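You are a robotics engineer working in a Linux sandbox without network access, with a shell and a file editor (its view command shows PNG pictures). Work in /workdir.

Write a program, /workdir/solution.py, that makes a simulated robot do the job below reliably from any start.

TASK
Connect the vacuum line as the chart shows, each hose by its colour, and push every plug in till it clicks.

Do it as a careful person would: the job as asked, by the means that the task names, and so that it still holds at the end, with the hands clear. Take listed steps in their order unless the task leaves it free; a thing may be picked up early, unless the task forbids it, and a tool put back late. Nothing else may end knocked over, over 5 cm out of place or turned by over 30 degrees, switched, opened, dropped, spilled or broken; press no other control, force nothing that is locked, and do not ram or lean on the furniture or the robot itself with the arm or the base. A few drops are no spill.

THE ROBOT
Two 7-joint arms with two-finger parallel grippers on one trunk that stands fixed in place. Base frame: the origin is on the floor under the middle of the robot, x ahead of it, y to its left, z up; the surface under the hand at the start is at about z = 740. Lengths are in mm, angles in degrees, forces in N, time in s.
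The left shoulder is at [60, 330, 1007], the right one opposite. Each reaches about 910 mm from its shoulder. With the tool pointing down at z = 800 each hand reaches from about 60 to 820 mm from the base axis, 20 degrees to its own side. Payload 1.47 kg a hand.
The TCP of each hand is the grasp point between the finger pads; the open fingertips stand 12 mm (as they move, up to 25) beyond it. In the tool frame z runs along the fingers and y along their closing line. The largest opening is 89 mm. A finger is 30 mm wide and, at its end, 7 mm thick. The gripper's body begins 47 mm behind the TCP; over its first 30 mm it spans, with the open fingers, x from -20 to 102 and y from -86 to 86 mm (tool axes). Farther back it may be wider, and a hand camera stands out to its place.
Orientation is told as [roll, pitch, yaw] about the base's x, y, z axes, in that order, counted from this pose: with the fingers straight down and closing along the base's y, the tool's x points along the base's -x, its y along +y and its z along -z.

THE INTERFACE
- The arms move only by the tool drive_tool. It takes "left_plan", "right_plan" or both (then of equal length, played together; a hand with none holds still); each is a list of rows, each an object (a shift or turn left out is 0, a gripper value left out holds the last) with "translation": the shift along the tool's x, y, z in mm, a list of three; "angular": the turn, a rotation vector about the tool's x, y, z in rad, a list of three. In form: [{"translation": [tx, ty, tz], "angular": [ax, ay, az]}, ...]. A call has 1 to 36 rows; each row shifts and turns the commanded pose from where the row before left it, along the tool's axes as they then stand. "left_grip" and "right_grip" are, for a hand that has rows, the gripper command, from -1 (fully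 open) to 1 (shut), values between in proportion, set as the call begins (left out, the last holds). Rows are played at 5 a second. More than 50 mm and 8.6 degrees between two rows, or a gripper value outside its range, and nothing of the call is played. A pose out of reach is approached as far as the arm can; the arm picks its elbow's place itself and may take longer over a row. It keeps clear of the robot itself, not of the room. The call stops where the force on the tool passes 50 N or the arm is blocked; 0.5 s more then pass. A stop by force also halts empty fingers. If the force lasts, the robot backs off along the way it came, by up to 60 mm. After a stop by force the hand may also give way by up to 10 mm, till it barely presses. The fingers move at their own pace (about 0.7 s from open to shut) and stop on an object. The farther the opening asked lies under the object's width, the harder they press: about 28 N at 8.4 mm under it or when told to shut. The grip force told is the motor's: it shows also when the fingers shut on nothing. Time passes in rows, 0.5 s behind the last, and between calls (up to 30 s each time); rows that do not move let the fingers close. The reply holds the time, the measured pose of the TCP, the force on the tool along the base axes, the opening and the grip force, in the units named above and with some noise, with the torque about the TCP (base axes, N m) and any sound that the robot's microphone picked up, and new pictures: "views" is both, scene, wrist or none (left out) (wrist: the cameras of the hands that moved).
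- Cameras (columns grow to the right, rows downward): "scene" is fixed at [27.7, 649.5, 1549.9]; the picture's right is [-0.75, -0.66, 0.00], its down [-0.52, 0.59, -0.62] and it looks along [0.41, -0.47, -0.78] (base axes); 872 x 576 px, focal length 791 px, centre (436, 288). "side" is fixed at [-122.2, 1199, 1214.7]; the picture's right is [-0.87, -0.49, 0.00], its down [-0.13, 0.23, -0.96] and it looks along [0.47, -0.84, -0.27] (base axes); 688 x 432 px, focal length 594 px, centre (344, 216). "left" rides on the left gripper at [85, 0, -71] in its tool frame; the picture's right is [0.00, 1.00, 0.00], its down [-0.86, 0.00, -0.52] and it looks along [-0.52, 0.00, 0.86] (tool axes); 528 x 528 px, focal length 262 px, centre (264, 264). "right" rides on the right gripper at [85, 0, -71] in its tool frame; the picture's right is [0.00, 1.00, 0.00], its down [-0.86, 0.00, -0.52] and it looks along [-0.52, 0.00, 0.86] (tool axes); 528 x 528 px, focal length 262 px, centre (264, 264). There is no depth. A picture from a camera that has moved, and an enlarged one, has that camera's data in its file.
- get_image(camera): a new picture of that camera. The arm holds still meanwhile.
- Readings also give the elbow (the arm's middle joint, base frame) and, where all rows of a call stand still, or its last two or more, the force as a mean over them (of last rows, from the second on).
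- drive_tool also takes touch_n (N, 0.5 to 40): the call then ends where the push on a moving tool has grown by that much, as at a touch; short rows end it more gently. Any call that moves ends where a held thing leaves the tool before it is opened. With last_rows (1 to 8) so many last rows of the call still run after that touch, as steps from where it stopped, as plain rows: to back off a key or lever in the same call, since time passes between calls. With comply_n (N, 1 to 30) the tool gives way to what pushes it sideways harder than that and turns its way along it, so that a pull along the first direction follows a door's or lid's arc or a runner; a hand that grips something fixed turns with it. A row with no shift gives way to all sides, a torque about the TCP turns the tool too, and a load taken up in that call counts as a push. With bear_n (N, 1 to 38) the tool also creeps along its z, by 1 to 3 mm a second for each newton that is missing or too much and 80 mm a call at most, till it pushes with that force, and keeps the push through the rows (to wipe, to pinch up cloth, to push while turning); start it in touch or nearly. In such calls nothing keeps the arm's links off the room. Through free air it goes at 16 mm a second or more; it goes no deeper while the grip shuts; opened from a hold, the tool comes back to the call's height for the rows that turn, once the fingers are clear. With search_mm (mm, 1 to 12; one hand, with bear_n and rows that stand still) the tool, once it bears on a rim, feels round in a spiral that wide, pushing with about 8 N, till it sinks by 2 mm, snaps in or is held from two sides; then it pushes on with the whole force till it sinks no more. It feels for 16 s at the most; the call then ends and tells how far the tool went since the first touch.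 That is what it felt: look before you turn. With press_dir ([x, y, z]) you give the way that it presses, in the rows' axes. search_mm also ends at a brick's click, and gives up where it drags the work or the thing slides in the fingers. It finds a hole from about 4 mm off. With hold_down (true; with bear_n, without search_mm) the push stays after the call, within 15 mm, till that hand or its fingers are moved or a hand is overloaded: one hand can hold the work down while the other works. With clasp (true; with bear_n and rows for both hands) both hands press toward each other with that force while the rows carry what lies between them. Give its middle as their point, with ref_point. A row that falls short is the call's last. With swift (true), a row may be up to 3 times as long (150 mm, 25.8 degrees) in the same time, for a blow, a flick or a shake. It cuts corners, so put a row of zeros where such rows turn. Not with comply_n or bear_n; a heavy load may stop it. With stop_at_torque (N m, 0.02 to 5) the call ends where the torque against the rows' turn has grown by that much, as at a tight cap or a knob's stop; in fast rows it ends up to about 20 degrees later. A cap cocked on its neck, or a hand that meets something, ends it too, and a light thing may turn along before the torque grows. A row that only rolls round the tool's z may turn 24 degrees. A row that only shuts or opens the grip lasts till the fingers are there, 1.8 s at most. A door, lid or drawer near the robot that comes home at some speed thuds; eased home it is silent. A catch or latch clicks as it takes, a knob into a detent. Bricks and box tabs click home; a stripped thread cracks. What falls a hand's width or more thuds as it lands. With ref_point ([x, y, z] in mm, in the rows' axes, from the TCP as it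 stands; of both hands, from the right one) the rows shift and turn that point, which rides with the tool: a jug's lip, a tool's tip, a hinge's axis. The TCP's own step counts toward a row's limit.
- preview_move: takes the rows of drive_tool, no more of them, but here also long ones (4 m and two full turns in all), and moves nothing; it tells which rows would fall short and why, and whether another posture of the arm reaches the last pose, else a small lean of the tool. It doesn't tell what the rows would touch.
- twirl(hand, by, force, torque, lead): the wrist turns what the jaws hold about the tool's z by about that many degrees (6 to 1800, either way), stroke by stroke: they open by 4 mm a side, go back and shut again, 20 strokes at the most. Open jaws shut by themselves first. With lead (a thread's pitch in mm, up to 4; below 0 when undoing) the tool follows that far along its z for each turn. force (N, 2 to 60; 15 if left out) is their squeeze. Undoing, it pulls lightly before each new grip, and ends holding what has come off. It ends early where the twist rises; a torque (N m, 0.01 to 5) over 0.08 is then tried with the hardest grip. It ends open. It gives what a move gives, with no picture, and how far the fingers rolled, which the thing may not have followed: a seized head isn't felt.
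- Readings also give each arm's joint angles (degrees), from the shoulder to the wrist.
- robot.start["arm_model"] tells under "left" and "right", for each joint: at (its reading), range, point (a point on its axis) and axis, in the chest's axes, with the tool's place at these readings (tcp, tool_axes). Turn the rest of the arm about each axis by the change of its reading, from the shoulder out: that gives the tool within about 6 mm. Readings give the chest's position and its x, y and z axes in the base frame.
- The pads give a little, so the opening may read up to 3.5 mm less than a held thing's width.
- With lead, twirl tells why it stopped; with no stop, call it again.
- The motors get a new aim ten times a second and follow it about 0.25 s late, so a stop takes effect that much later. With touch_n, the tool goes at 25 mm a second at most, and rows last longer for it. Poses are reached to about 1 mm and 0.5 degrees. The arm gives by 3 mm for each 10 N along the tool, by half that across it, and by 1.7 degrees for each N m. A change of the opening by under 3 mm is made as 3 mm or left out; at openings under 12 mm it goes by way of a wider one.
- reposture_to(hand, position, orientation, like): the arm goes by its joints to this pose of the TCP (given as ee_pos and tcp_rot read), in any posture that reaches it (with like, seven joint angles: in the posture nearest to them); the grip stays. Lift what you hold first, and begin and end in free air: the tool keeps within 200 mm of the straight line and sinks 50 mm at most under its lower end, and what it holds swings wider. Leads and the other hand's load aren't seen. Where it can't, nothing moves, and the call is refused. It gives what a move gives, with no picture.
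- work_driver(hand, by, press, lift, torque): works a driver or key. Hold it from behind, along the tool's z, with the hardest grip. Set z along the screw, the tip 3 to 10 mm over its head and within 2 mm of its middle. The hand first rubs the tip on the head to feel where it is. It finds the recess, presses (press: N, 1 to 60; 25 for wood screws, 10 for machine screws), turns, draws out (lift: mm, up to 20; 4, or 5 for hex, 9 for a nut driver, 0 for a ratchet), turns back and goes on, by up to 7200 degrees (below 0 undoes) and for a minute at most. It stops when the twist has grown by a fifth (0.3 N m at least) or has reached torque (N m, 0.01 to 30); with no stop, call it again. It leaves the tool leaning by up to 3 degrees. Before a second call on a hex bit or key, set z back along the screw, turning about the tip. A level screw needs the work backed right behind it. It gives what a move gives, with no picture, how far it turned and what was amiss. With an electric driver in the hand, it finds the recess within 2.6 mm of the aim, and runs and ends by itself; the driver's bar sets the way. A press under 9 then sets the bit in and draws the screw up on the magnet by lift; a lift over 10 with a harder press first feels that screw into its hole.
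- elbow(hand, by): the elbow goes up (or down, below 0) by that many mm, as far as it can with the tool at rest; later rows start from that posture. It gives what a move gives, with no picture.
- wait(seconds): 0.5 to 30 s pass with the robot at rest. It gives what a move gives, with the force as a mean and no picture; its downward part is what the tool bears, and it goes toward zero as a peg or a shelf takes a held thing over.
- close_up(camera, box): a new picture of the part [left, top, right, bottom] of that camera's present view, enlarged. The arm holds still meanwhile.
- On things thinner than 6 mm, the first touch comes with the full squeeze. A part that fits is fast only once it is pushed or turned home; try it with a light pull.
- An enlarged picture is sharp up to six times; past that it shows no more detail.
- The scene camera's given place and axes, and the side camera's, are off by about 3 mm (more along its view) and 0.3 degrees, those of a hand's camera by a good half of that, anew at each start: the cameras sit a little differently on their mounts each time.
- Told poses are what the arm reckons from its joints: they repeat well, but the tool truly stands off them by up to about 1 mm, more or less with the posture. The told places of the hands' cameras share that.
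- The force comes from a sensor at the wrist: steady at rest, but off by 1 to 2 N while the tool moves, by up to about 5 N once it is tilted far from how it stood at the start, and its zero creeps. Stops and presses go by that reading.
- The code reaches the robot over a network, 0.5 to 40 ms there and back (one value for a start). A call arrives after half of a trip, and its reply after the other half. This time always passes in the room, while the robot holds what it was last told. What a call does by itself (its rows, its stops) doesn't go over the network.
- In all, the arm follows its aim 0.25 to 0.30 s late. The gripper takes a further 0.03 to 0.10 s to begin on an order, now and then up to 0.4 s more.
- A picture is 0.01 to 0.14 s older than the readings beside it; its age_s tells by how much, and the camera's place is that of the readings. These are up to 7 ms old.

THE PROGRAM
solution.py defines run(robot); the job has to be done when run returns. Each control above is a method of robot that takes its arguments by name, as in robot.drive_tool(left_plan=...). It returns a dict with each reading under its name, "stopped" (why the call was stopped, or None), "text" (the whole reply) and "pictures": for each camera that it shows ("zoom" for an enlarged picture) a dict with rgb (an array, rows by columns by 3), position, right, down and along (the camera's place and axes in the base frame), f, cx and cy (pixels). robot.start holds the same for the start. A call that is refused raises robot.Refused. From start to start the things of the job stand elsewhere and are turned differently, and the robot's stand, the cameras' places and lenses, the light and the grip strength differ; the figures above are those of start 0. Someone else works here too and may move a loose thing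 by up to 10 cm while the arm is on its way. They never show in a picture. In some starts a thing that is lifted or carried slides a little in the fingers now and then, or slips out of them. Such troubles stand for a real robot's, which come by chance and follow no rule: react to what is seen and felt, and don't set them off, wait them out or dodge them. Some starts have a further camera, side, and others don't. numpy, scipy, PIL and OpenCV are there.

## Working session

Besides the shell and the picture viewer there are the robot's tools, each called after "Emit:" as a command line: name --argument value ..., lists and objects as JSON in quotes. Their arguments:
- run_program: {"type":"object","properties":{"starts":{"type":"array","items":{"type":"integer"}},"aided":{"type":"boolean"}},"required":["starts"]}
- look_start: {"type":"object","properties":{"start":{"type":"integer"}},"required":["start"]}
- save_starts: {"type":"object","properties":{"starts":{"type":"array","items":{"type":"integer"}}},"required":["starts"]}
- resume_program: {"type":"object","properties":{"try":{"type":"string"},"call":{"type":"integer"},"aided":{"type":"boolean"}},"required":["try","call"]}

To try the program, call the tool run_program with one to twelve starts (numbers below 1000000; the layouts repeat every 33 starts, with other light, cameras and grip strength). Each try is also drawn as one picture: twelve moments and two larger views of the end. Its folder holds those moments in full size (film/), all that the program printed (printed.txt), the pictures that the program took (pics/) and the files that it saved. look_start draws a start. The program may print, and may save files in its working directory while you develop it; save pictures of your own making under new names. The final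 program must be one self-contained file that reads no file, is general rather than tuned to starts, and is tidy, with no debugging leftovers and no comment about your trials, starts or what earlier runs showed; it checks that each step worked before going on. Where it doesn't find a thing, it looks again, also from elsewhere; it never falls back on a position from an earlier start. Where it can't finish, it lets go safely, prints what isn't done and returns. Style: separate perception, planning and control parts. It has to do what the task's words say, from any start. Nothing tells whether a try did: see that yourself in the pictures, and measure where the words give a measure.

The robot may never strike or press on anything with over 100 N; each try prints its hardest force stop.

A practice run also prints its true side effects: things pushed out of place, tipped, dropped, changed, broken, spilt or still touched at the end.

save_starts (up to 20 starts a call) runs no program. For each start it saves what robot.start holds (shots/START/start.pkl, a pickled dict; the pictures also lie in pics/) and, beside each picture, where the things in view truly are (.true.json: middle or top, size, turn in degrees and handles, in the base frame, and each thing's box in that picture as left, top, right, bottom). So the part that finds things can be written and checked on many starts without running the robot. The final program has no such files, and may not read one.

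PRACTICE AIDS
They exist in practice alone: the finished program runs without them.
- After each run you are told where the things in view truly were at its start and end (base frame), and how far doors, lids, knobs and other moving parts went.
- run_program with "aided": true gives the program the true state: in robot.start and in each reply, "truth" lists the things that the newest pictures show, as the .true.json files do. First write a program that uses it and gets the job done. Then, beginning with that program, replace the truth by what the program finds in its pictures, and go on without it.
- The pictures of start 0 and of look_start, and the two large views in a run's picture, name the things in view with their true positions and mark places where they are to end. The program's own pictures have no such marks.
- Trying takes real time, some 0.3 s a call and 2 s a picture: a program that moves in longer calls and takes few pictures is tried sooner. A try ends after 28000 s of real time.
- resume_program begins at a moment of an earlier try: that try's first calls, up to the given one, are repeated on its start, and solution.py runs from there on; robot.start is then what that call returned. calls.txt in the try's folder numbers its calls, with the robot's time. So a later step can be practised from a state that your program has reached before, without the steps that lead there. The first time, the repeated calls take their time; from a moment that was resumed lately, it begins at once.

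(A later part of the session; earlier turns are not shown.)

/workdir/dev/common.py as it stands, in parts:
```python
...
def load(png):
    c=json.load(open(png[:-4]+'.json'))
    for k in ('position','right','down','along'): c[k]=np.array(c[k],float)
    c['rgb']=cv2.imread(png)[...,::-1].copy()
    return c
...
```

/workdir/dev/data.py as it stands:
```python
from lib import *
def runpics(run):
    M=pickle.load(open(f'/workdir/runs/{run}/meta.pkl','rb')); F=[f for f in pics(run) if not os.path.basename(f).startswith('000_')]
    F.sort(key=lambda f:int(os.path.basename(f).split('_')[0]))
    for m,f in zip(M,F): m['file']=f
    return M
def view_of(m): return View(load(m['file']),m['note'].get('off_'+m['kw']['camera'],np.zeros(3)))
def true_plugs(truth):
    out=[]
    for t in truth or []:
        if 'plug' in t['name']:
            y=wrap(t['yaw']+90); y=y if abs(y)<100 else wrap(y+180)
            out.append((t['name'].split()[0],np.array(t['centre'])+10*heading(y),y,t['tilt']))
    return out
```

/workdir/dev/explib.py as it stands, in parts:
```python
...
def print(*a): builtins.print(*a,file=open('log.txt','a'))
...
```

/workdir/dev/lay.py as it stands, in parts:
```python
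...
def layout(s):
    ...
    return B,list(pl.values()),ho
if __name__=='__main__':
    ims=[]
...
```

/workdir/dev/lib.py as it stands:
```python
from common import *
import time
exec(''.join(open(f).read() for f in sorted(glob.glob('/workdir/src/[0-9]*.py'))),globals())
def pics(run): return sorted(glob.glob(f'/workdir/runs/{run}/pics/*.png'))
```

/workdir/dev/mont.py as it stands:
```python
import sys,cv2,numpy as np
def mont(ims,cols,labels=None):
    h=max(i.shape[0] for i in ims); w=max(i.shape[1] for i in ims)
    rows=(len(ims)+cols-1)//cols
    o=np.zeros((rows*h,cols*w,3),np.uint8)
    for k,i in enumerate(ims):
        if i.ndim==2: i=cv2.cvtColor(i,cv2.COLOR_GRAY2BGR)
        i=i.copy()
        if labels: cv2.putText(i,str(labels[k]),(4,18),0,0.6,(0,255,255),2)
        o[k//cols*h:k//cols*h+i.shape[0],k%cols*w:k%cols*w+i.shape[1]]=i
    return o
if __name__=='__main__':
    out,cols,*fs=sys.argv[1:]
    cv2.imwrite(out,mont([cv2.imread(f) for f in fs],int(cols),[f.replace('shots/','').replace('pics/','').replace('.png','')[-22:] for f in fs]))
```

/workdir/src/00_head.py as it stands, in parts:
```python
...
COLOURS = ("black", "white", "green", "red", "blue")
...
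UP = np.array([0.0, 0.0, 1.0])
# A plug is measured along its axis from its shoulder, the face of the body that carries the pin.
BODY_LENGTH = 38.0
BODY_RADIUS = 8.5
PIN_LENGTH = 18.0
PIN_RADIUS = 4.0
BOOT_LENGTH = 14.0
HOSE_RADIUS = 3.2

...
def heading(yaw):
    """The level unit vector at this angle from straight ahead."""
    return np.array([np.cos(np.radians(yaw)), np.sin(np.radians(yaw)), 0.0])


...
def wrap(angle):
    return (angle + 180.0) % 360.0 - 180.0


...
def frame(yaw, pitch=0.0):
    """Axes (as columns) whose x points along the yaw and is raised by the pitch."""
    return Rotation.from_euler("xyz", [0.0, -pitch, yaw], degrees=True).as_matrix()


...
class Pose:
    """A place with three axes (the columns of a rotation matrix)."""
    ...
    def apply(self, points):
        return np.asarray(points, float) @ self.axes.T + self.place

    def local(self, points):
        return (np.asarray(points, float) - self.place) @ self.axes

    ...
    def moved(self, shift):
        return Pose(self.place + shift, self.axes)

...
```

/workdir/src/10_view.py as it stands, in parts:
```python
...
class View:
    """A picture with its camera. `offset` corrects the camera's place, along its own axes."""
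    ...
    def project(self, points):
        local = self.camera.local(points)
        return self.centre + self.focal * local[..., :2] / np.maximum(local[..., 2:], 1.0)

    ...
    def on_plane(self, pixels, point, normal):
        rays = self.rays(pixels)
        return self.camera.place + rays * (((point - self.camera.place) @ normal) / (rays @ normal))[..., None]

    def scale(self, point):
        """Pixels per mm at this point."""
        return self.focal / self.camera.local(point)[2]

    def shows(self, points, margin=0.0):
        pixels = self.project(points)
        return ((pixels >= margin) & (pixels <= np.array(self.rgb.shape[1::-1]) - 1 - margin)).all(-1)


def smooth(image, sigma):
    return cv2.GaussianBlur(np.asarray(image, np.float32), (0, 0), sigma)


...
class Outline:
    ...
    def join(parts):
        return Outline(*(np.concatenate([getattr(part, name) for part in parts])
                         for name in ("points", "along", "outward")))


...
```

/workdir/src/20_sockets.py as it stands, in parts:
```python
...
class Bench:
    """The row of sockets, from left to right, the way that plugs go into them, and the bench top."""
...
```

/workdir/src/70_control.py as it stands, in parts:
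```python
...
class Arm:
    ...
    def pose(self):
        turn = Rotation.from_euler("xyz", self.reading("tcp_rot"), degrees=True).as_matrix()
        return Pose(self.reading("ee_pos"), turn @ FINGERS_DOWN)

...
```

View /tmp/a.png

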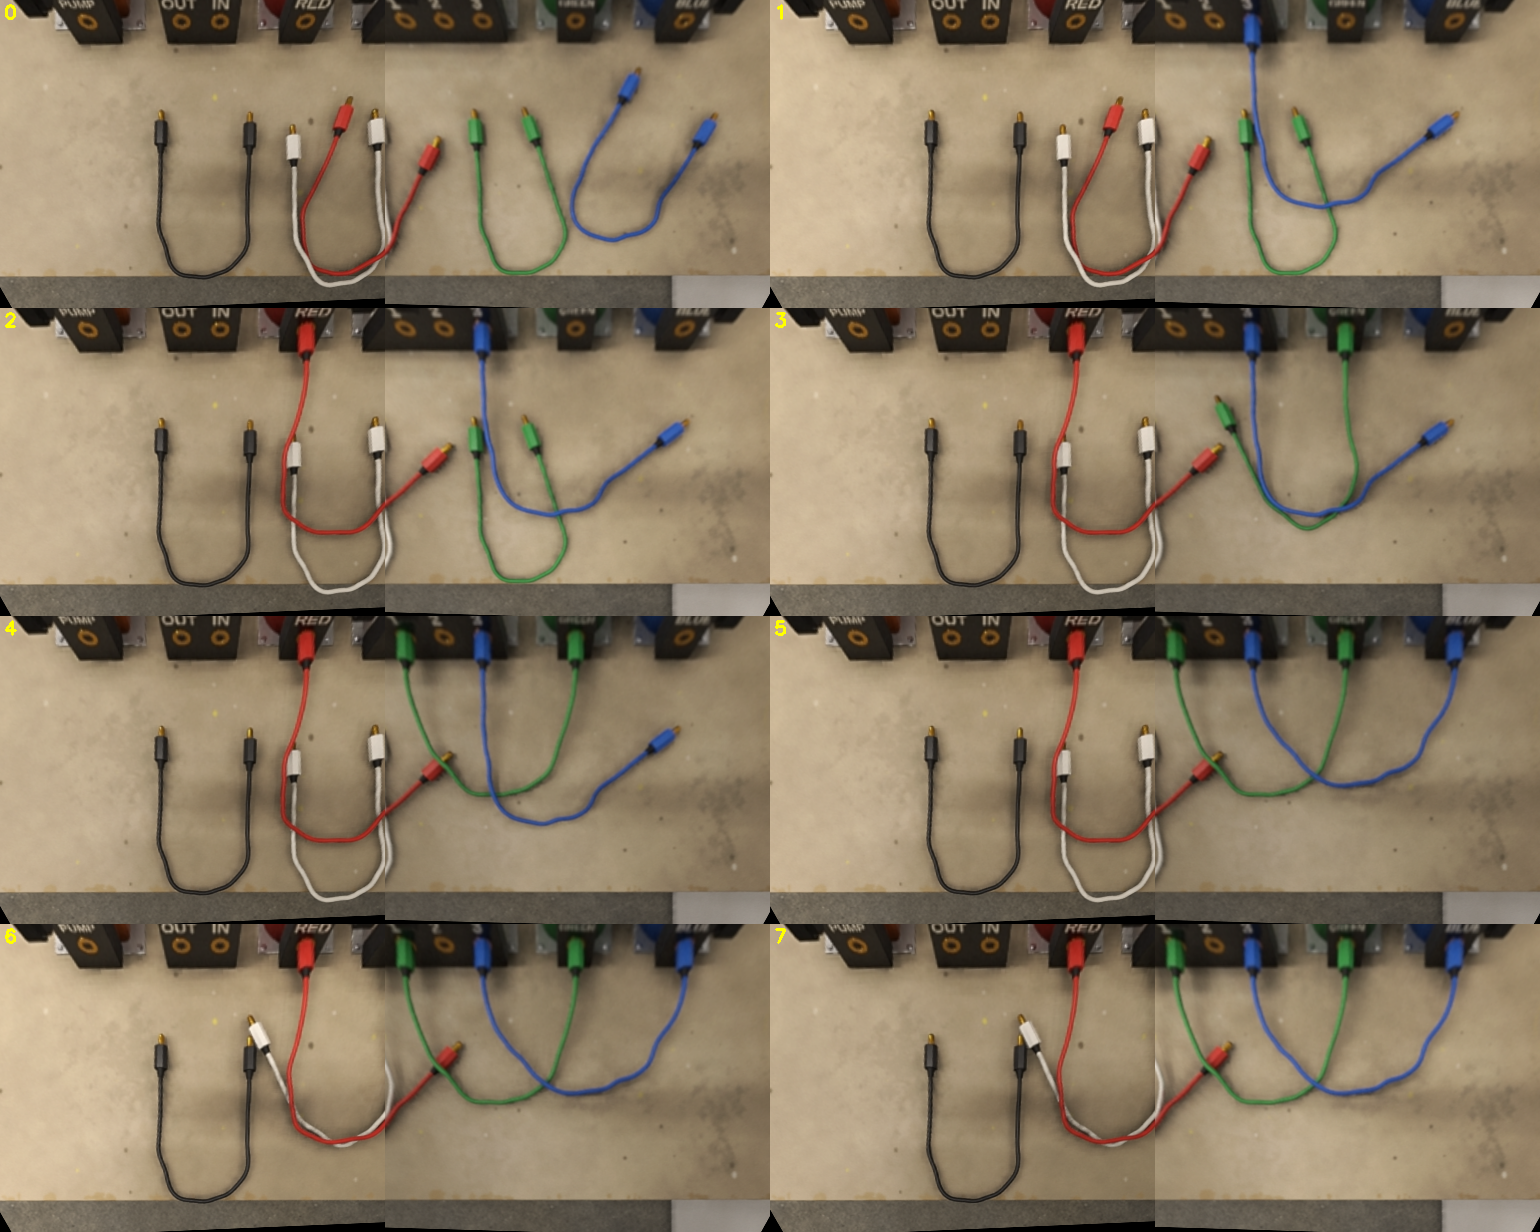

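```bash
cd /workdir/dev
python3 - <<'E'
from lay import *
def segd(a,b):
    A=a[1]+np.linspace(-52,18,30)[:,None]*heading(a[2]); Bq=b[1]+np.linspace(-52,18,30)[:,None]*heading(b[2])
    return np.linalg.norm(A[:,None]-Bq,axis=-1).min()
out=[]
for s in range(33):
    B,pl,ho=layout(s)
    d=min(segd(a,b) for i,a in enumerate(pl) for b in pl[:i])
    out.append(f'{s}:n{len(pl)} d{d:.0f} z{max(p[1][2] for p in pl):.0f} x{max(p[1][0] for p in pl):.0f}')
print(' | '.join(out))
# colours
R={c:[] for c in COLOURS+('pin','table')}
for s in range(36):
    B,pl,ho=layout(s); st=pickle.load(open(f'/workdir/shots/{s}/start.pkl','rb'))
    for h in('left','right'):
        v=View(st['pictures'][h]); X,Y=np.meshgrid(np.arange(-20,-290,-8.),np.arange(450,-450,-8.)); P=B.apply(np.stack([X,Y,0*X],-1)).reshape(-1,3)
        P=P[v.shows(P)]; uv=v.project(P); uv=uv[uv[:,1]<295].astype(int)
        if len(uv)<200: continue
        T=np.median(v.rgb[uv[:,1],uv[:,0]],0); R['table'].append(T)
        for c,p,y in pl:
            for k,d in((c,-19),('pin',10)):
                q=B.apply(p+d*heading(y)); u=v.project(q)
                if v.shows(q,3) and u[1]<295 and v.scale(q)>.6: R[k].append(v.rgb[int(round(u[1])),int(round(u[0]))]/T)
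for k,a in R.items(): print(k,len(a),*np.percentile(a,[3,50,97],axis=0))
T=np.array(R['table']); print(np.percentile(T[:,0]/T[:,1],[0,50,100]),np.percentile(T[:,2]/T[:,1],[0,50,100]))
E
```

```text
0:n10 d57 z8 x-40 | 1:n10 d64 z10 x-35 | 2:n10 d25 z10 x-40 | 3:n10 d29 z10 x-13 | 4:n10 d40 z9 x-27 | 5:n10 d35 z8 x-43 | 6:n10 d40 z10 x-8 | 7:n10 d23 z8 x-33 | 8:n10 d16 z10 x-32 | 9:n10 d16 z10 x-19 | 10:n10 d42 z9 x-25 | 11:n10 d21 z8 x-46 | 12:n10 d34 z8 x-29 | 13:n10 d24 z10 x-49 | 14:n10 d39 z8 x-41 | 15:n10 d34 z8 x-68 | 16:n10 d14 z10 x-33 | 17:n10 d20 z10 x-65 | 18:n10 d37 z8 x-52 | 19:n10 d8 z9 x-30 | 20:n10 d29 z8 x-39 | 21:n10 d50 z9 x-43 | 22:n10 d33 z9 x-16 | 23:n10 d30 z8 x-46 | 24:n10 d42 z8 x-17 | 25:n10 d41 z8 x-43 | 26:n10 d52 z8 x-19 | 27:n10 d18 z9 x-41 | 28:n10 d27 z10 x-53 | 29:n10 d34 z8 x-44 | 30:n10 d18 z9 x-77 | 31:n10 d39 z8 x-33 | 32:n10 d33 z8 x-14
black 46 [0.19 0.21 0.26] [0.41 0.47 0.56] [0.7  0.76 0.92]
white 56 [1.13 1.22 1.36] [1.41 1.52 1.79] [1.64 1.81 2.13]
green 54 [0.3  0.78 0.49] [0.47 1.02 0.7 ] [0.72 1.24 1.03]
red 55 [0.84 0.27 0.27] [1.18 0.41 0.45] [1.46 0.75 0.92]
blue 40 [0.28 0.51 1.23] [0.34 0.65 1.49] [0.44 0.73 1.62]
pin 206 [0.45 0.34 0.  ] [0.85 0.71 0.3 ] [1.57 1.62 1.3 ]
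table 72 [115.26 104.13  86.52] [141.5 130.  107. ] [178.87 164.22 133.48]
[0.98 1.1  1.2 ] [0.75 0.83 0.91]
```

```bash
cd /workdir/dev && ls ../runs/005_start135/pics | tr '\n' ' ' && python3 - <<'E'
from lay import *
ims=[]
for s in (135,259,9):
    B,pl,ho=layout(s%33); F=[f for f in pics(f'005_start{s}') if 'zoom' in f]
    best=max(F[:4],key=lambda f:sum(View(load(f)).shows(B.apply(p[1]),20) for p in pl if p[0] in('black','white')))
    v=View(load(best)); X,Y=np.meshgrid(np.arange(-20,-290,-8.),np.arange(450,-450,-8.)); P=B.apply(np.stack([X,Y,0*X],-1)).reshape(-1,3)
    uv=v.project(P[v.shows(P)]).astype(int); T=np.median(v.rgb[uv[:,1],uv[:,0]],0)
    r=smooth(v.rgb,.8)/T; L=r.mean(2); N=(r[...,2]-r[...,0])/(L+.05)
    ims+=[v.rgb[...,::-1].astype(np.uint8),np.clip(L*128,0,255).astype(np.uint8),np.clip(N*400+100,0,255).astype(np.uint8)]
cv2.imwrite('/tmp/a.png',mont([i[:400] for i in ims],3))
E
```

```text
000_left.json 000_left.png 000_right.json 000_right.png 000_scene.json 000_scene.png 000_side.json 000_side.png 003_left.json 003_left.png 004_zoom.json 004_zoom.png 005_zoom.json 005_zoom.png 006_right.json 006_right.png 007_zoom.json 007_zoom.png 008_zoom.json 008_zoom.png 010_left.json 010_left.png 011_zoom.json 011_zoom.png 015_left.json 015_left.png 017_right.json 017_right.png 
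```

View /tmp/a.png

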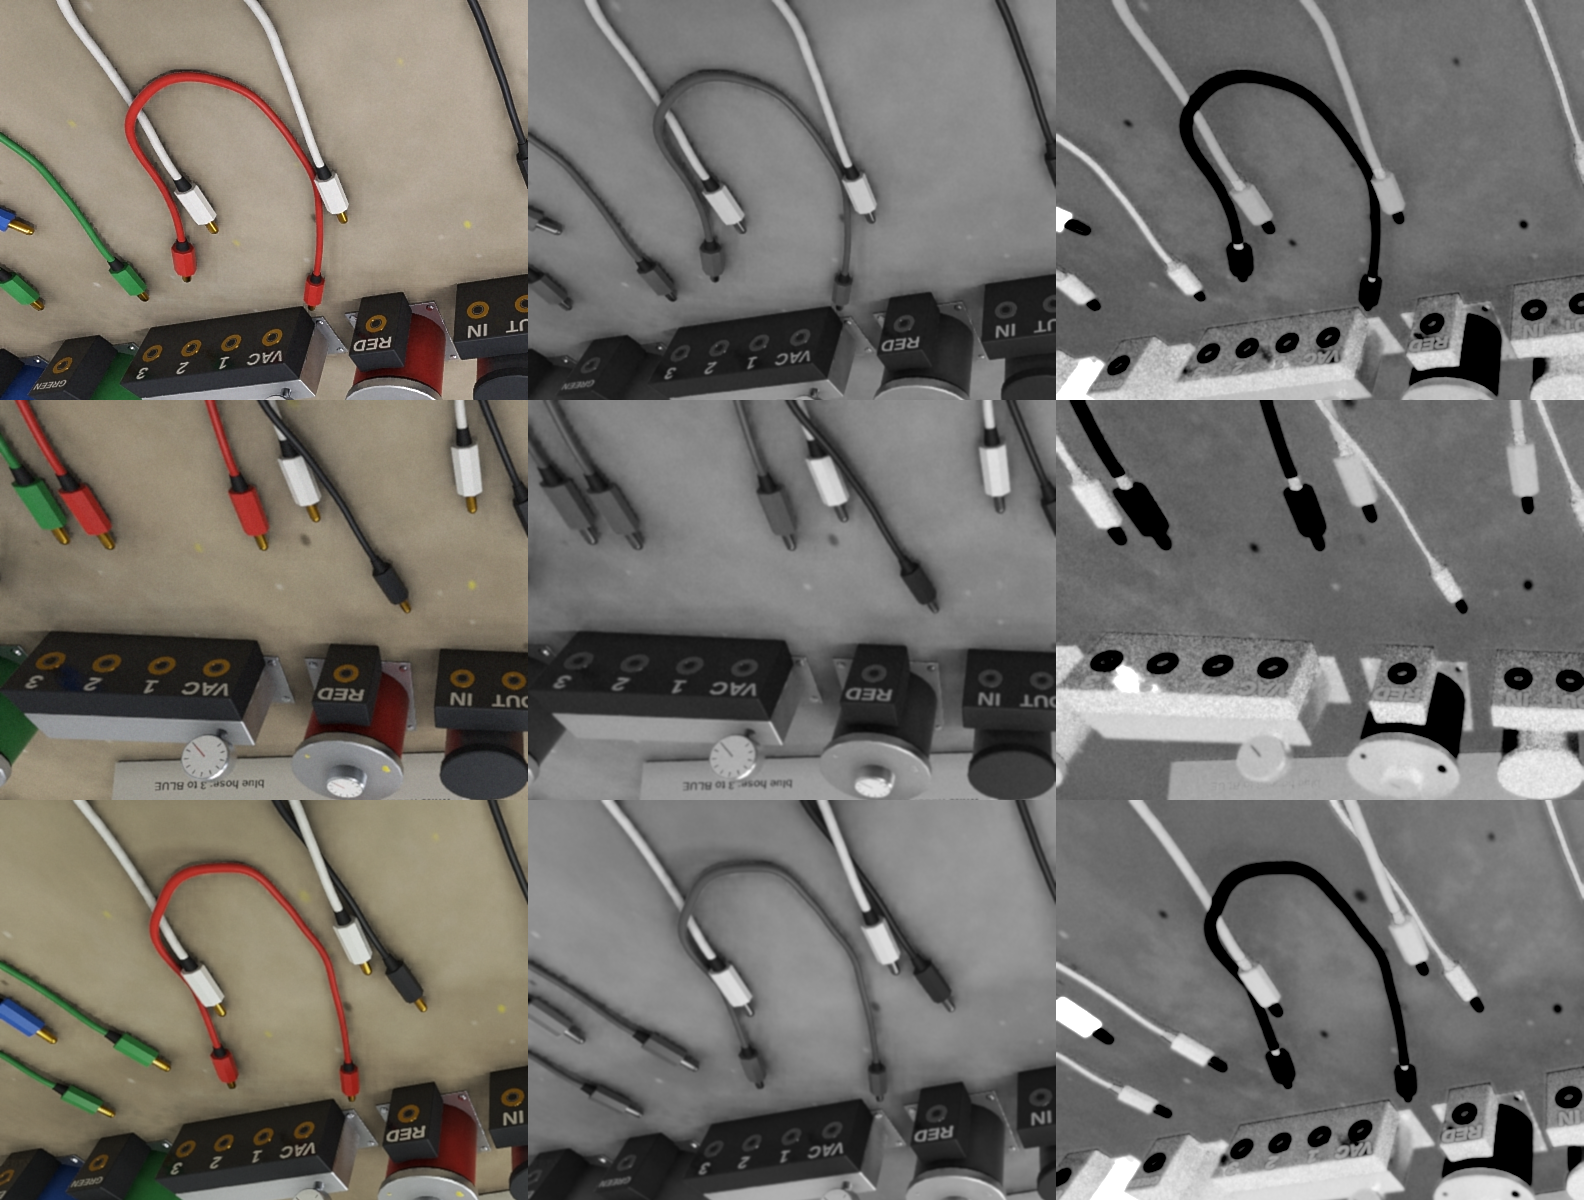

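```bash
cd /workdir && cat > src/30_plugs.py <<'E'
BLACK, WHITE, GREEN, RED, BLUE, BRASS, BARE, UNSEEN = range(8)


def classify(rgb, bench_colour):
    """The label of each pixel. Tints are taken against the bench's own, so light and shade drop out."""
    ratios = rgb / bench_colour
    light = ratios.mean(2)
    red, green, blue = np.moveaxis(ratios, 2, 0) / (light + 0.04)
    plain = (abs(blue - red) < 0.08) & (abs(green - red) < 0.06) & (light > 0.4)
    shade = light / ((smooth(light * plain, 10) + 0.01) / (smooth(plain, 10) + 0.01))
    greyness = np.clip(blue - red, 0, 0.25)
    tests = {RED: red - np.maximum(green, blue) > 0.25 + np.maximum(green - blue, 0),
             BRASS: np.minimum(red, green) - blue > 0.25,
             BLUE: blue - np.maximum(red, green) > 0.45,
             GREEN: green - np.maximum(red, blue) > 0.13,
             BLACK: shade < 0.42 + 1.6 * greyness,
             WHITE: shade > 1.4 - 2.4 * greyness}
    labels = np.select(list(tests.values()), list(tests), BARE).astype(np.uint8)
    solid = sum(cv2.morphologyEx((labels == label).astype(np.uint8), cv2.MORPH_OPEN, np.ones((3, 3)))
                for label in range(UNSEEN))
    return labels[tuple(ndimage.distance_transform_edt(solid == 0, return_distances=False, return_indices=True))]


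class Map:
    """One view redrawn from above and labelled, at a pixel per mm. Its places are in the bench's frame."""
    CORNER = np.array([-420, -620])
    SHAPE = (480, 1240)

    def __init__(self, view, bench):
        self.view, self.bench = view, bench
        self.eye = bench.pose.local(view.camera.place)
        self.places = np.moveaxis(np.indices(self.SHAPE), 0, 2) + self.CORNER
        points = bench.pose.apply(np.dstack([self.places, np.full(self.SHAPE, BODY_RADIUS)]))
        seen = view.shows(points)
        sharp = smooth(view.rgb, max(0.3, 0.4 * view.focal / self.eye[2]))
        self.rgb = cv2.remap(sharp, view.project(points).astype(np.float32), None, cv2.INTER_LINEAR)
        open_bench = seen & (abs(self.places[..., 0] + 150) < 130)
        self.labels = np.full(self.SHAPE, UNSEEN, np.uint8)
        if open_bench.any():
            window = ndimage.find_objects(seen.astype(int))[0]
            self.labels[window] = classify(self.rgb[window], np.median(self.rgb[open_bench], 0))
            self.labels[~seen] = UNSEEN

    def at(self, image, places):
        cells = np.clip(np.rint(places - self.CORNER).astype(int), 0, np.array(self.SHAPE) - 1)
        return image[cells[..., 0], cells[..., 1]]

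    def drawn(self, places, height):
        """Where the map shows things that are at this height over the bench."""
        return self.eye[:2] + (places - self.eye[:2]) * (self.eye[2] - BODY_RADIUS) / (self.eye[2] - height)


def patch(along, across, step=3.0):
    """Points that cover a rectangle given by its two spans."""
    axes = [np.linspace(low, high, int((high - low) / step + 1.5)) for low, high in (along, across)]
    return np.stack(np.meshgrid(*axes), -1).reshape(-1, 2)


def laid(points, places, yaws):
    """Flat points turned by each of the yaws and put at each of the places."""
    angles = np.radians(np.asarray(yaws, float))[..., None]
    turned = [points[:, 0] * np.cos(angles) - points[:, 1] * np.sin(angles),
              points[:, 0] * np.sin(angles) + points[:, 1] * np.cos(angles)]
    return np.stack(turned, -1) + np.asarray(places, float)[..., None, :]


@dataclass(eq=False)
class Plug:
    """A loose plug: the place of its shoulder and the way it points, in the bench's frame."""
    colour: int
    place: np.ndarray
    yaw: float
    score: float = 0.0

    def along(self, distance):
        return self.place + np.multiply.outer(distance, heading(self.yaw)[:2])


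def plug_pattern(colour):
    """A plug seen from above: points, and what each label at each point says for the plug."""
    end = -BODY_LENGTH
    parts = [(patch((end + 1, -1), (-7.5, 7.5)), {colour: 1.0, BARE: -1.5}),
             (patch((3, PIN_LENGTH - 2), (-2, 2), 2), {BRASS: 0.3, BARE: -0.2, colour: -0.2}),
             (patch((end - BOOT_LENGTH + 2, end - 2), (-2, 2), 2), {BARE: -0.3, BRASS: -0.3, colour: -0.2, BLACK: 0.2}),
             (patch((end - BOOT_LENGTH - 16, end - BOOT_LENGTH - 3), (-1, 1), 2), {colour: 0.2, BARE: -0.2})]
    for side in (-1, 1):
        parts += [(patch((end, 0), (11, 14)) * [1, side], {colour: -0.4}),
                  (patch((3, 9), (6, 9)) * [1, side], {colour: -0.1}),
                  (patch((end - 24, end - 4), (8, 11)) * [1, side], {colour: -0.2})]
    votes = [np.tile([vote.get(label, 0) / len(points) for label in range(UNSEEN + 1)], (len(points), 1))
             for points, vote in parts]
    return np.concatenate([points for points, _ in parts]), np.concatenate(votes)


def fit_plug(chart, colour, middle):
    """The plug of this colour that best fits the map with its body near `middle`."""
    points, votes = plug_pattern(colour)
    points = points + [BODY_LENGTH / 2, 0]
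    yaw = 0.0
    for reach, step, turn, turn_step in ((12, 3, 180, 10), (3, 1, 8, 2), (1, 0.5, 2, 1)):
        places = middle + patch((-reach, reach), (-reach, reach), step)
        yaws = yaw + np.arange(-turn, turn + 0.1, turn_step)
        scores = votes[np.arange(len(points)), chart.at(chart.labels, laid(points, places[:, None], yaws))].sum(-1)
        best = np.nonzero(scores >= scores.max() - (0.02 if step < 3 else 0))
        middle, yaw = (places[best[0]].mean(0), yaws[best[1]].mean()) if step < 3 else (places[best[0][0]], yaws[best[1][0]])
    return Plug(colour, middle + BODY_LENGTH / 2 * heading(yaw)[:2], wrap(yaw), scores.max())


def find_plugs(chart, colour):
    """The loose plugs of one colour in a map, the clearest first."""
    own = chart.labels == colour
    bulk = smooth(own, 6) - smooth(own, 20)
    peaks = np.argwhere((bulk > 0.25) & (bulk == ndimage.maximum_filter(bulk, 19)))
    peaks = peaks[np.argsort(-bulk[tuple(peaks.T)])][:12]
    return distinct([fit_plug(chart, colour, peak + Map.CORNER) for peak in peaks])


def distinct(plugs):
    """Of sightings at one place, only the clearest."""
    kept = []
    for plug in sorted(plugs, key=lambda plug: -plug.score):
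        middle = plug.along(-BODY_LENGTH / 2)
        if all(np.linalg.norm(other.along(np.linspace(-BODY_LENGTH - 10, 10, 12)) - middle, axis=1).min() > 13
               for other in kept):
            kept.append(plug)
    return kept


E
cd dev && cat > t_det.py <<'E'
from data import *
PAL=np.array([[0,0,0],[255,255,255],[0,200,0],[0,0,255],[255,80,0],[0,200,255],[130,130,130],[70,50,70]],np.uint8)
def show(m,plugs=(),rgb=False):
    im=(m.rgb[...,::-1].astype(np.uint8) if rgb else PAL[m.labels]).copy()
    for p in plugs:
        q=(laid(np.array([[-38,-9],[-38,9],[0,9],[18,0],[0,-9]]),p.place,p.yaw)-Map.CORNER)[:,::-1]
        cv2.polylines(im,[np.rint(q).astype(np.int32)],True,(255,0,255),1)
    return im[::-1,::-1]
if __name__=='__main__':
    ims=[];T=[];Fp=[];E=[]
    for run in('007_start5','007_start0'):
        M=[m for m in runpics(run) if m['note'].get('tag') in('watch','hover')][:21]
        for k,m in enumerate(M):
            b=Bench(*m['note']['bench']); t=time.time(); mp=Map(view_of(m),b); t1=time.time()
            P=sum([find_plugs(mp,c) for c in range(5)],[]); t2=time.time()
            tr=[(COLOURS.index(c),b.pose.local(p),y-b.yaw) for c,p,y,_ in true_plugs(m['truth'])]
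            for p in P:
                hit=[x for x in tr if x[0]==p.colour and np.linalg.norm(x[1][:2]-p.place)<10 and x[1][2]<20]
                if hit: T.append(p.score); E.append([m['note']['tag']=='hover',*(p.place-hit[0][1][:2]),p.yaw-hit[0][2]])
                elif p.score>.5: Fp.append((round(p.score,2),p.colour,*p.place.round().tolist()))
            if k in(18,19) and run=='007_start5' or k==6 and run=='007_start0': ims.append(show(mp,[p for p in P if p.score>.6])[:420])
    print(t1-t,t2-t1); print(np.sort(T)[:12],np.median(T)); print(np.array(sorted(set(Fp))[::-1][:25]))
    E=np.array(E); print([(E[E[:,0]==h,1:].mean(0),E[E[:,0]==h,1:].std(0)) for h in(0,1)])
    cv2.imwrite('/tmp/a.png',mont(ims,1))
E
python3 t_det.py
```

```text
0.06905102729797363 0.36234617233276367
[0.49 0.65 0.67 0.68 0.68 0.71 0.72 0.74 0.75 0.75 0.75 0.76] 0.9378205128205126
[[   1.22    3.     33.    114.  ]
 [   1.21    3.     30.    116.  ]
 [   1.18    1.     32.    217.  ]
 [   1.16    1.     32.    218.  ]
 [   1.16    1.     31.    217.  ]
 [   1.16    0.     37.     28.  ]
 [   1.15    1.     31.    217.  ]
 [   1.11    1.     32.    216.  ]
 [   1.11    0.      1.   -153.  ]
 [   1.1     1.     49.   -387.  ]
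 [   1.1     0.   -332.   -371.  ]
 [   1.09    0.   -331.   -371.  ]
 [   1.08    0.     25.    -75.  ]
 [   1.07    3.      8.   -175.  ]
 [   1.07    3.      8.   -176.  ]
 [   1.07    0.   -334.   -369.  ]
 [   1.06    0.      5.    129.  ]
 [   1.05    0.      5.    131.  ]
 [   1.05    0.   -332.   -372.  ]
 [   1.04    1.    -37.    116.  ]
 [   1.04    0.     11.   -163.  ]
 [   1.04    0.     10.   -163.  ]
 [   1.04    0.      3.    129.  ]
 [   1.04    0.     -2.    131.  ]
 [   1.03    1.     50.   -387.  ]]
[(array([ 4.49,  0.52, -1.12]), array([2.96, 2.68, 9.42])), (array([ 3.78, -0.85,  0.29]), array([2.39, 2.14, 0.93]))]
```

View /tmp/a.png

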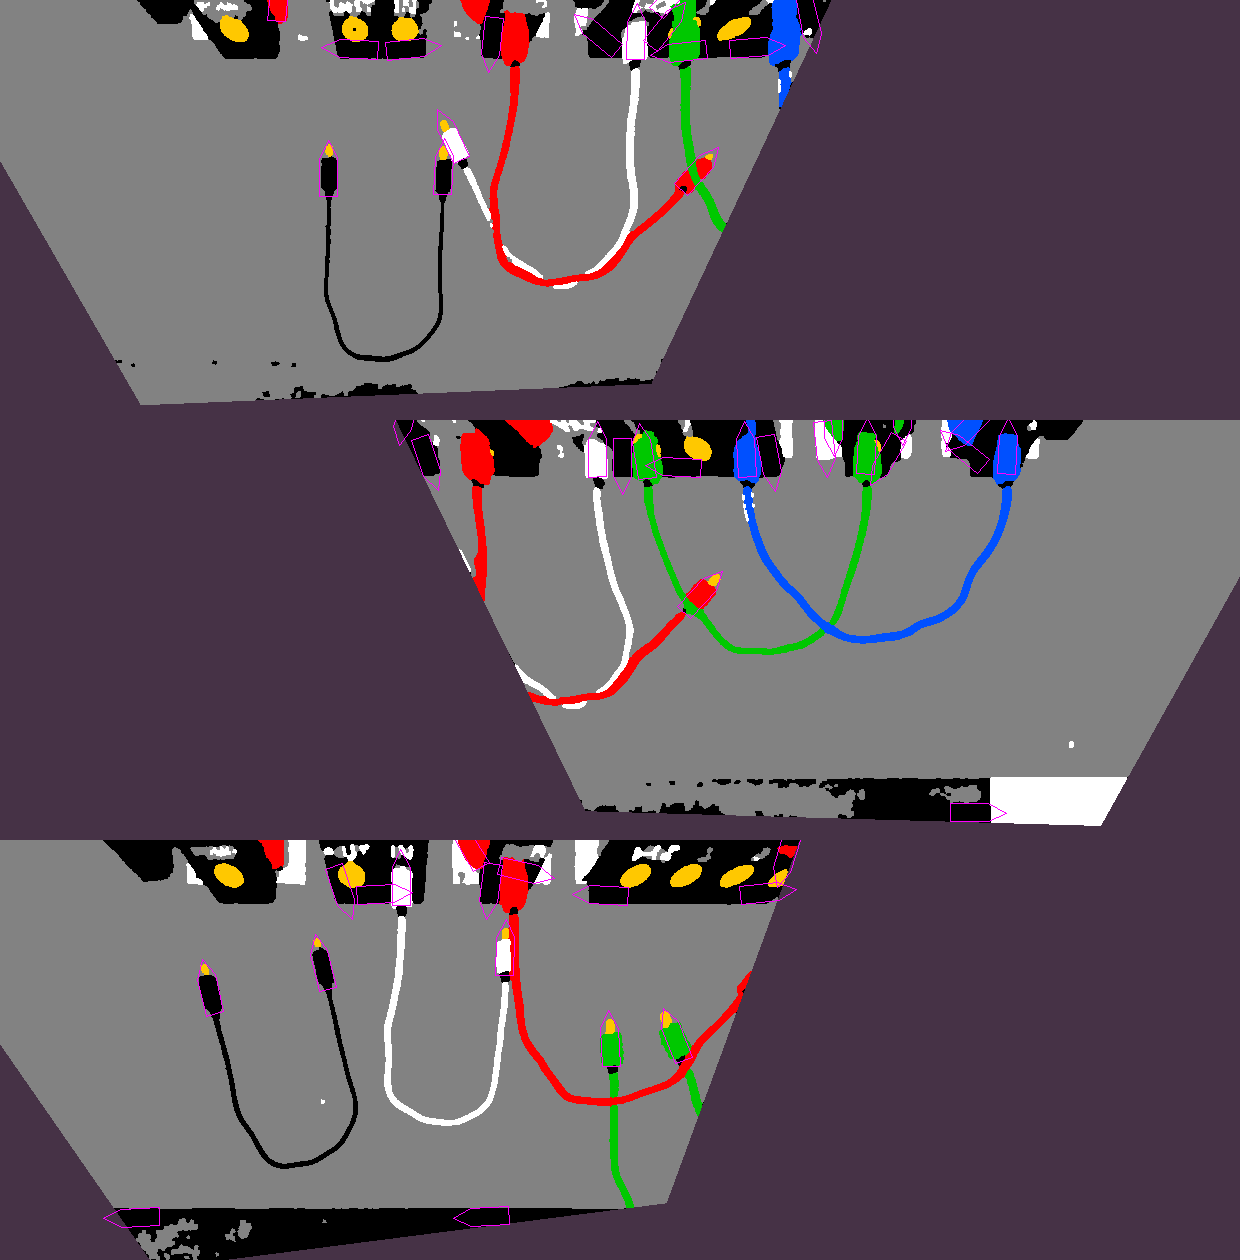

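```bash
cd /workdir/dev && python3 - <<'E'
from data import *
ims=[]
for run,ks in(('007_start0',(0,1)),('007_start5',(0,))):
  for tag in('hover','low'):
    M=[m for m in runpics(run) if m['note'].get('tag')==tag]
    for k in ks:
        m=M[k]; v=view_of(m); c=m['note']['colour']
        mid=v.on_plane([264,264],750*UP,UP)
        _,p,y,_=min([x for x in true_plugs(m['truth']) if x[0]==c],key=lambda x:np.linalg.norm(x[1]-mid))
        V,U=np.meshgrid(np.arange(-14,14,1/8),np.arange(-65,25,1/8),indexing='ij')
        P=Pose(p,frame(y)); uv=v.project(P.apply(np.stack([U,V,0*U],-1))).astype(np.float32)
        im=cv2.remap(v.rgb,uv,None,1)[...,::-1].astype(np.uint8).copy()
        for u in range(-60,25,5): cv2.line(im,((u+65)*8,200 if u%10 else 185),((u+65)*8,224),(0,255,255) if u else (0,0,255),1)
        cv2.putText(im,str(P.local(v.camera.place).round()),(4,16),0,.5,(0,255,255),1)
        ims.append(im)
cv2.imwrite('/tmp/a.png',mont(ims,2))
E
```

```text
(no output)
```

View /tmp/a.png

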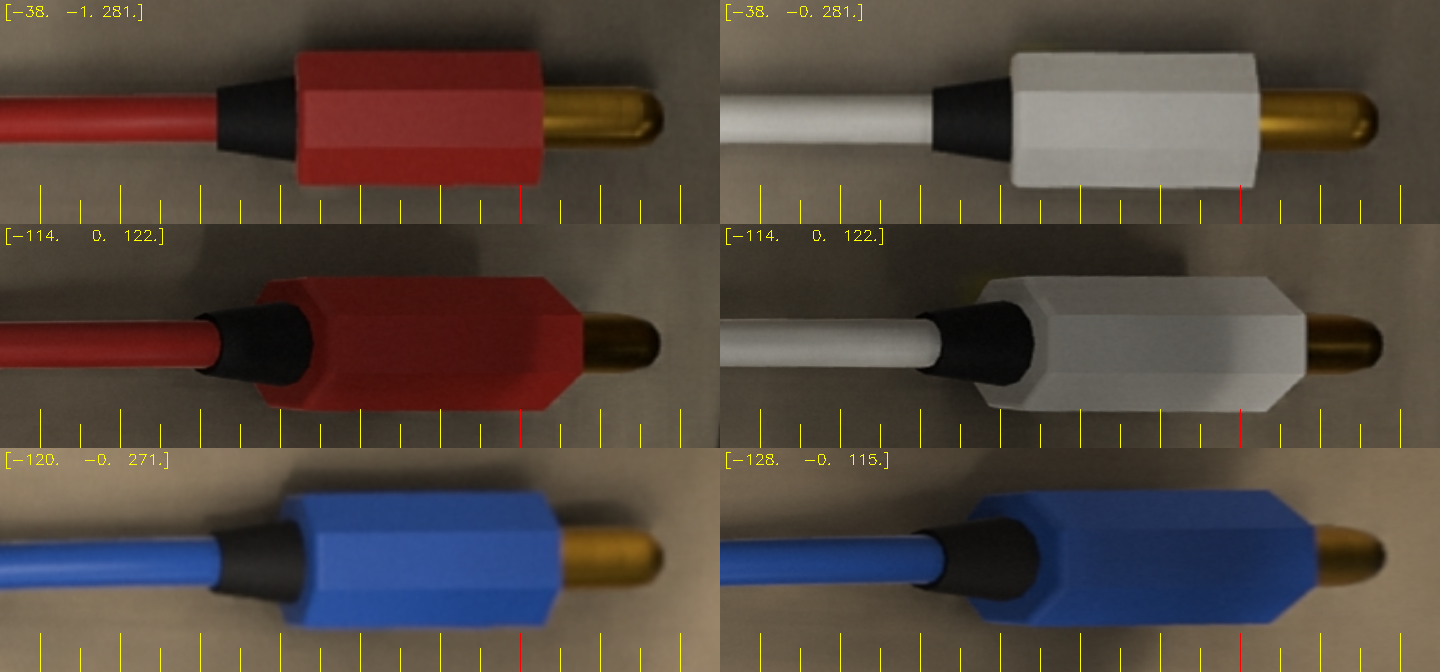

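```bash
cd /workdir && python3 - <<'E'
import re
p='src/00_head.py'; s=open(p).read()
for a,b in(('BODY_LENGTH = 38.0','BODY_LENGTH = 30.0'),('BODY_RADIUS = 8.5','BODY_RADIUS = 8.3'),('PIN_LENGTH = 18.0','PIN_LENGTH = 16.0'),('PIN_RADIUS = 4.0','PIN_RADIUS = 3.8'),('BOOT_LENGTH = 14.0','BOOT_LENGTH = 10.0\nBOOT_RADII = (5.2, 3.7)'),('HOSE_RADIUS = 3.2','HOSE_RADIUS = 3.0')): s=s.replace(a,b)
open(p,'w').write(s)
for p in('dev/data.py','dev/lay.py'):
    s=open(p).read().replace('+10*heading(y)','+12*heading(y)'); open(p,'w').write(s)
p='src/30_plugs.py'; s=open(p).read()
a=s.index('def plug_pattern'); b=s.index('def fit_plug')
s=s[:a]+'''def plug_pattern(colour):
    """A plug seen from above: points about its body's middle, and what each label there says for a plug."""
    end = BODY_LENGTH / 2
    parts = [(patch((1 - end, end - 1), (-7.5, 7.5)), {colour: 1.0, BARE: -1.5, BRASS: -0.5}),
             (patch((end + 3, end + PIN_LENGTH - 2), (-2, 2), 2), {BRASS: 0.35, BARE: -0.3, colour: -0.35}),
             (-patch((end + 3, end + BOOT_LENGTH - 1), (-2, 2), 2), {BLACK: 0.2, BARE: -0.3, BRASS: -0.3}),
             (-patch((end + BOOT_LENGTH + 3, end + BOOT_LENGTH + 20), (-1, 1), 2), {colour: 0.25, BARE: -0.2})]
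    for side in (-1, 1):
        parts.append((patch((-end, end), (11, 15)) * [1, side], {colour: -0.4}))
        parts += [(patch((end + 3, end + 12), (6, 9)) * [way, side], {colour: -0.25}) for way in (-1, 1)]
    votes = [np.tile([vote.get(label, 0) / len(points) for label in range(UNSEEN + 1)], (len(points), 1))
             for points, vote in parts]
    return np.concatenate([points for points, _ in parts]), np.concatenate(votes)


'''+s[b:]
s=s.replace("    points = points + [BODY_LENGTH / 2, 0]\n","")
s=s.replace("SHAPE = (480, 1240)","SHAPE = (422, 1240)").replace("seen = view.shows(points)","seen = view.shows(points) & (self.places[..., 0] < 0)")
open(p,'w').write(s)
E
cd dev && python3 t_det.py
```

```text
0.07299470901489258 0.17300796508789062
[0.51 0.52 0.53 0.63 0.88 0.94 1.   1.14 1.16 1.16 1.17 1.2 ] 1.4938446969696968
[[   0.97    0.   -337.   -371.  ]
 [   0.94    0.   -331.   -369.  ]
 [   0.93    0.   -332.   -371.  ]
 [   0.93    0.   -333.   -372.  ]
 [   0.88    0.   -308.   -373.  ]
 [   0.87    3.     16.    115.  ]
 [   0.87    0.   -318.    -33.  ]
 [   0.87    0.   -337.    206.  ]
 [   0.87    0.   -338.    270.  ]
 [   0.87    0.   -367.    464.  ]
 [   0.86    0.   -334.   -372.  ]
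 [   0.86    0.   -337.    206.  ]
 [   0.86    0.   -337.    205.  ]
 [   0.85    0.   -317.    -32.  ]
 [   0.85    0.   -318.    -32.  ]
 [   0.85    0.   -336.    206.  ]
 [   0.85    0.   -337.    205.  ]
 [   0.85    0.   -337.   -371.  ]
 [   0.84    0.   -317.    -35.  ]
 [   0.83    0.   -318.    -32.  ]
 [   0.82    0.   -319.    502.  ]
 [   0.82    0.   -334.     29.  ]
 [   0.81    0.   -318.    -32.  ]
 [   0.81    0.   -366.    470.  ]
 [   0.8     0.   -319.    501.  ]]
[(array([-0.09,  0.77,  0.05]), array([1.96, 2.17, 1.49])), (array([-0.58, -0.22, -0.28]), array([1.07, 1.13, 1.08]))]
```

```bash
cd /workdir && python3 - <<'E'
import cv2,glob
for f in sorted(glob.glob('runs/00[346]_start0/pics/*.png')): print(f.split('/')[1][:3],f.split('/')[-1][:-4],end=' | ')
print(cv2.imread('runs/007_start0/film/02_36s.png').shape)
E
python3 dev/mont.py /tmp/m.png 2 runs/007_start0/film/02_36s.png runs/007_start0/film/03_53s.png
```

```text
003 000_left | 003 000_right | 003 000_scene | 003 000_side | 003 001_left | 003 002_zoom | 003 003_zoom | 003 004_zoom | 003 005_left | 003 006_left | 003 007_zoom | 003 008_left | 003 009_zoom | 003 010_left | 003 012_zoom | 003 024_right | 003 024_scene | 003 025_zoom | 004 000_left | 004 000_right | 004 000_scene | 004 000_side | 004 017_left | 004 019_left | 004 020_zoom | 004 022_left | 004 023_zoom | 004 027_left | 004 028_zoom | 004 029_zoom | 004 030_zoom | 004 053_left | 004 054_zoom | 004 055_zoom | 004 056_zoom | 004 063_left | 004 064_zoom | 006 000_left | 006 000_right | 006 000_scene | 006 000_side | 006 013_left | 006 014_zoom | 006 016_left | 006 022_left | 006 023_zoom | 006 026_left | 006 032_left | 006 033_zoom | 006 035_left | 006 041_left | 006 042_zoom | 006 045_left | 006 050_left | 006 051_zoom | 006 053_left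 | 006 058_left | 006 059_zoom | 006 061_left | 006 066_left | 006 067_zoom | 006 069_left | 006 074_left | 006 075_zoom | 006 077_left | 006 082_left | 006 083_zoom | 006 085_left | 006 090_left | 006 091_zoom | 006 093_left | (400, 640, 3)
```

View /tmp/m.png

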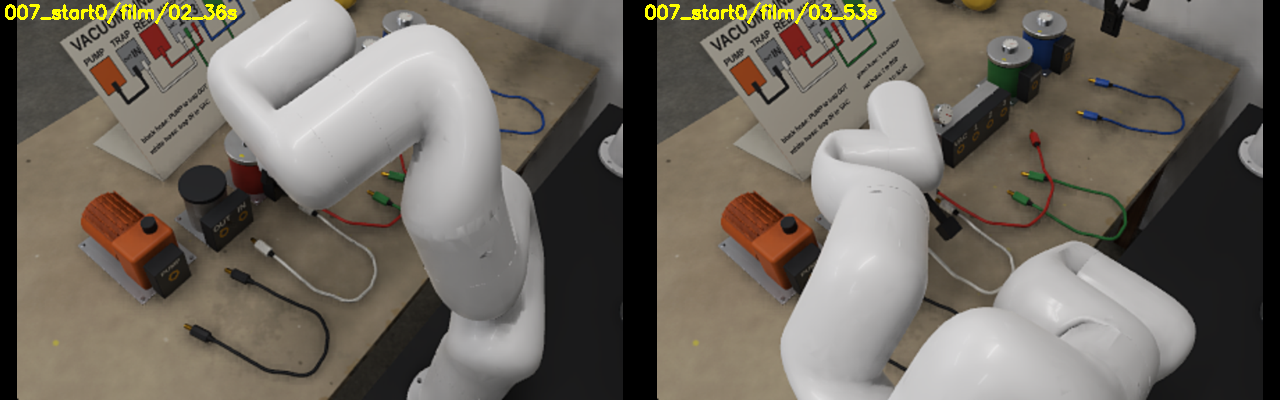

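```bash
cd /workdir/dev && python3 - <<'E'
from data import *
ims=[];L=[]
for run,ks in(('007_start0',(0,)),('007_start5',(1,2,3))):
  for k in ks:
    for tag in('lifted','standoff','pushed','released'):
        m=[m for m in runpics(run) if m['note'].get('tag')==tag][k]
        ims.append(cv2.resize(cv2.imread(m['file']),(330,330),interpolation=cv2.INTER_AREA)); L.append(f"{tag} {-m['tcp_rot'][1]:.0f}")
cv2.imwrite('/tmp/a.png',mont(ims,4,L))
E
grep -E 'snap|TOUCH|INHAND (pushed|standoff)' ../runs/007_start5/log.txt | cut -c1-100 | head -24
```

```text
TOUCH -4.0 true top 747.5 est 751.7 right 13
INHAND standoff [-22.9   0.2  25.8] (2.0, 90) 16.7
   #30 t=31.1 dri r run [773.5 -90.4 808. ] [-1.4 -8.   2.7] F [-6.5 -2.4  3.3] w 16.7 27.6 q [  14 
INHAND pushed [-21.5   0.3  23.2] (3.0, 90) 16.7
TOUCH -4.2 true top 747.5 est 751.7 left 8
INHAND standoff [-22.9  -0.1  21.7] (2.0, 90) 16.7
   #51 t=58.0 dri l run [762.4 156.9 808. ] [ 2.1 -1.4  3.4] F [-3.2  1.1  0. ] w 16.7 27.9 q [   0 
INHAND pushed [-21.2  -0.2  19.5] (4.0, 88) 16.7
TOUCH -4.0 true top 747.5 est 751.7 right 8
INHAND standoff [-24.    0.3  22.7] (4.0, 90) 16.7
   #72 t=85.5 dri r run [ 779.9 -201.3  807.2] [-0.7 -2.7  2.2] F [-0.9 -0.2  0.3] w 16.7 27.6 q [  
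INHAND pushed [-23.2   0.1  20.3] (3.0, 90) 16.7
TOUCH -3.9 true top 747.5 est 751.7 left 23
INHAND standoff [-19.9  -0.3  31.1] (3.0, 91) 16.4
   #93 t=112.9 dri l run [766.2   0.1 809.3] [  1.5 -16.8   3.6] F [-6.2  0.8  2.6] w 16.7 27.6 q [ 
INHAND pushed [-19.5  -0.8  28.1] (4.0, 90) 16.7
TOUCH -4.0 true top 747.5 est 751.7 right 8
INHAND standoff [-23.6   0.7  22.9] (3.0, 90) 16.4
   #114 t=145.6 dri r run [ 788.1 -331.5  807.1] [-0.3 -1.6  2.9] F [-2.3  0.2  1.1] w 16.7 28.0 q [
INHAND pushed [-23.4  -0.1  19.8] (3.0, 90) 16.7
TOUCH -4.3 true top 747.5 est 751.7 left 18
INHAND standoff [-22.6  -0.2  29.1] (3.0, 90) 16.7
   #135 t=168.9 dri l run [764.5  45.7 809.1] [  2.5 -11.2   3.3] F [-3.3  1.4  1.8] w 16.7 27.8 q [
INHAND pushed [-22.    0.2  25.9] (3.0, 90) 16.7
```

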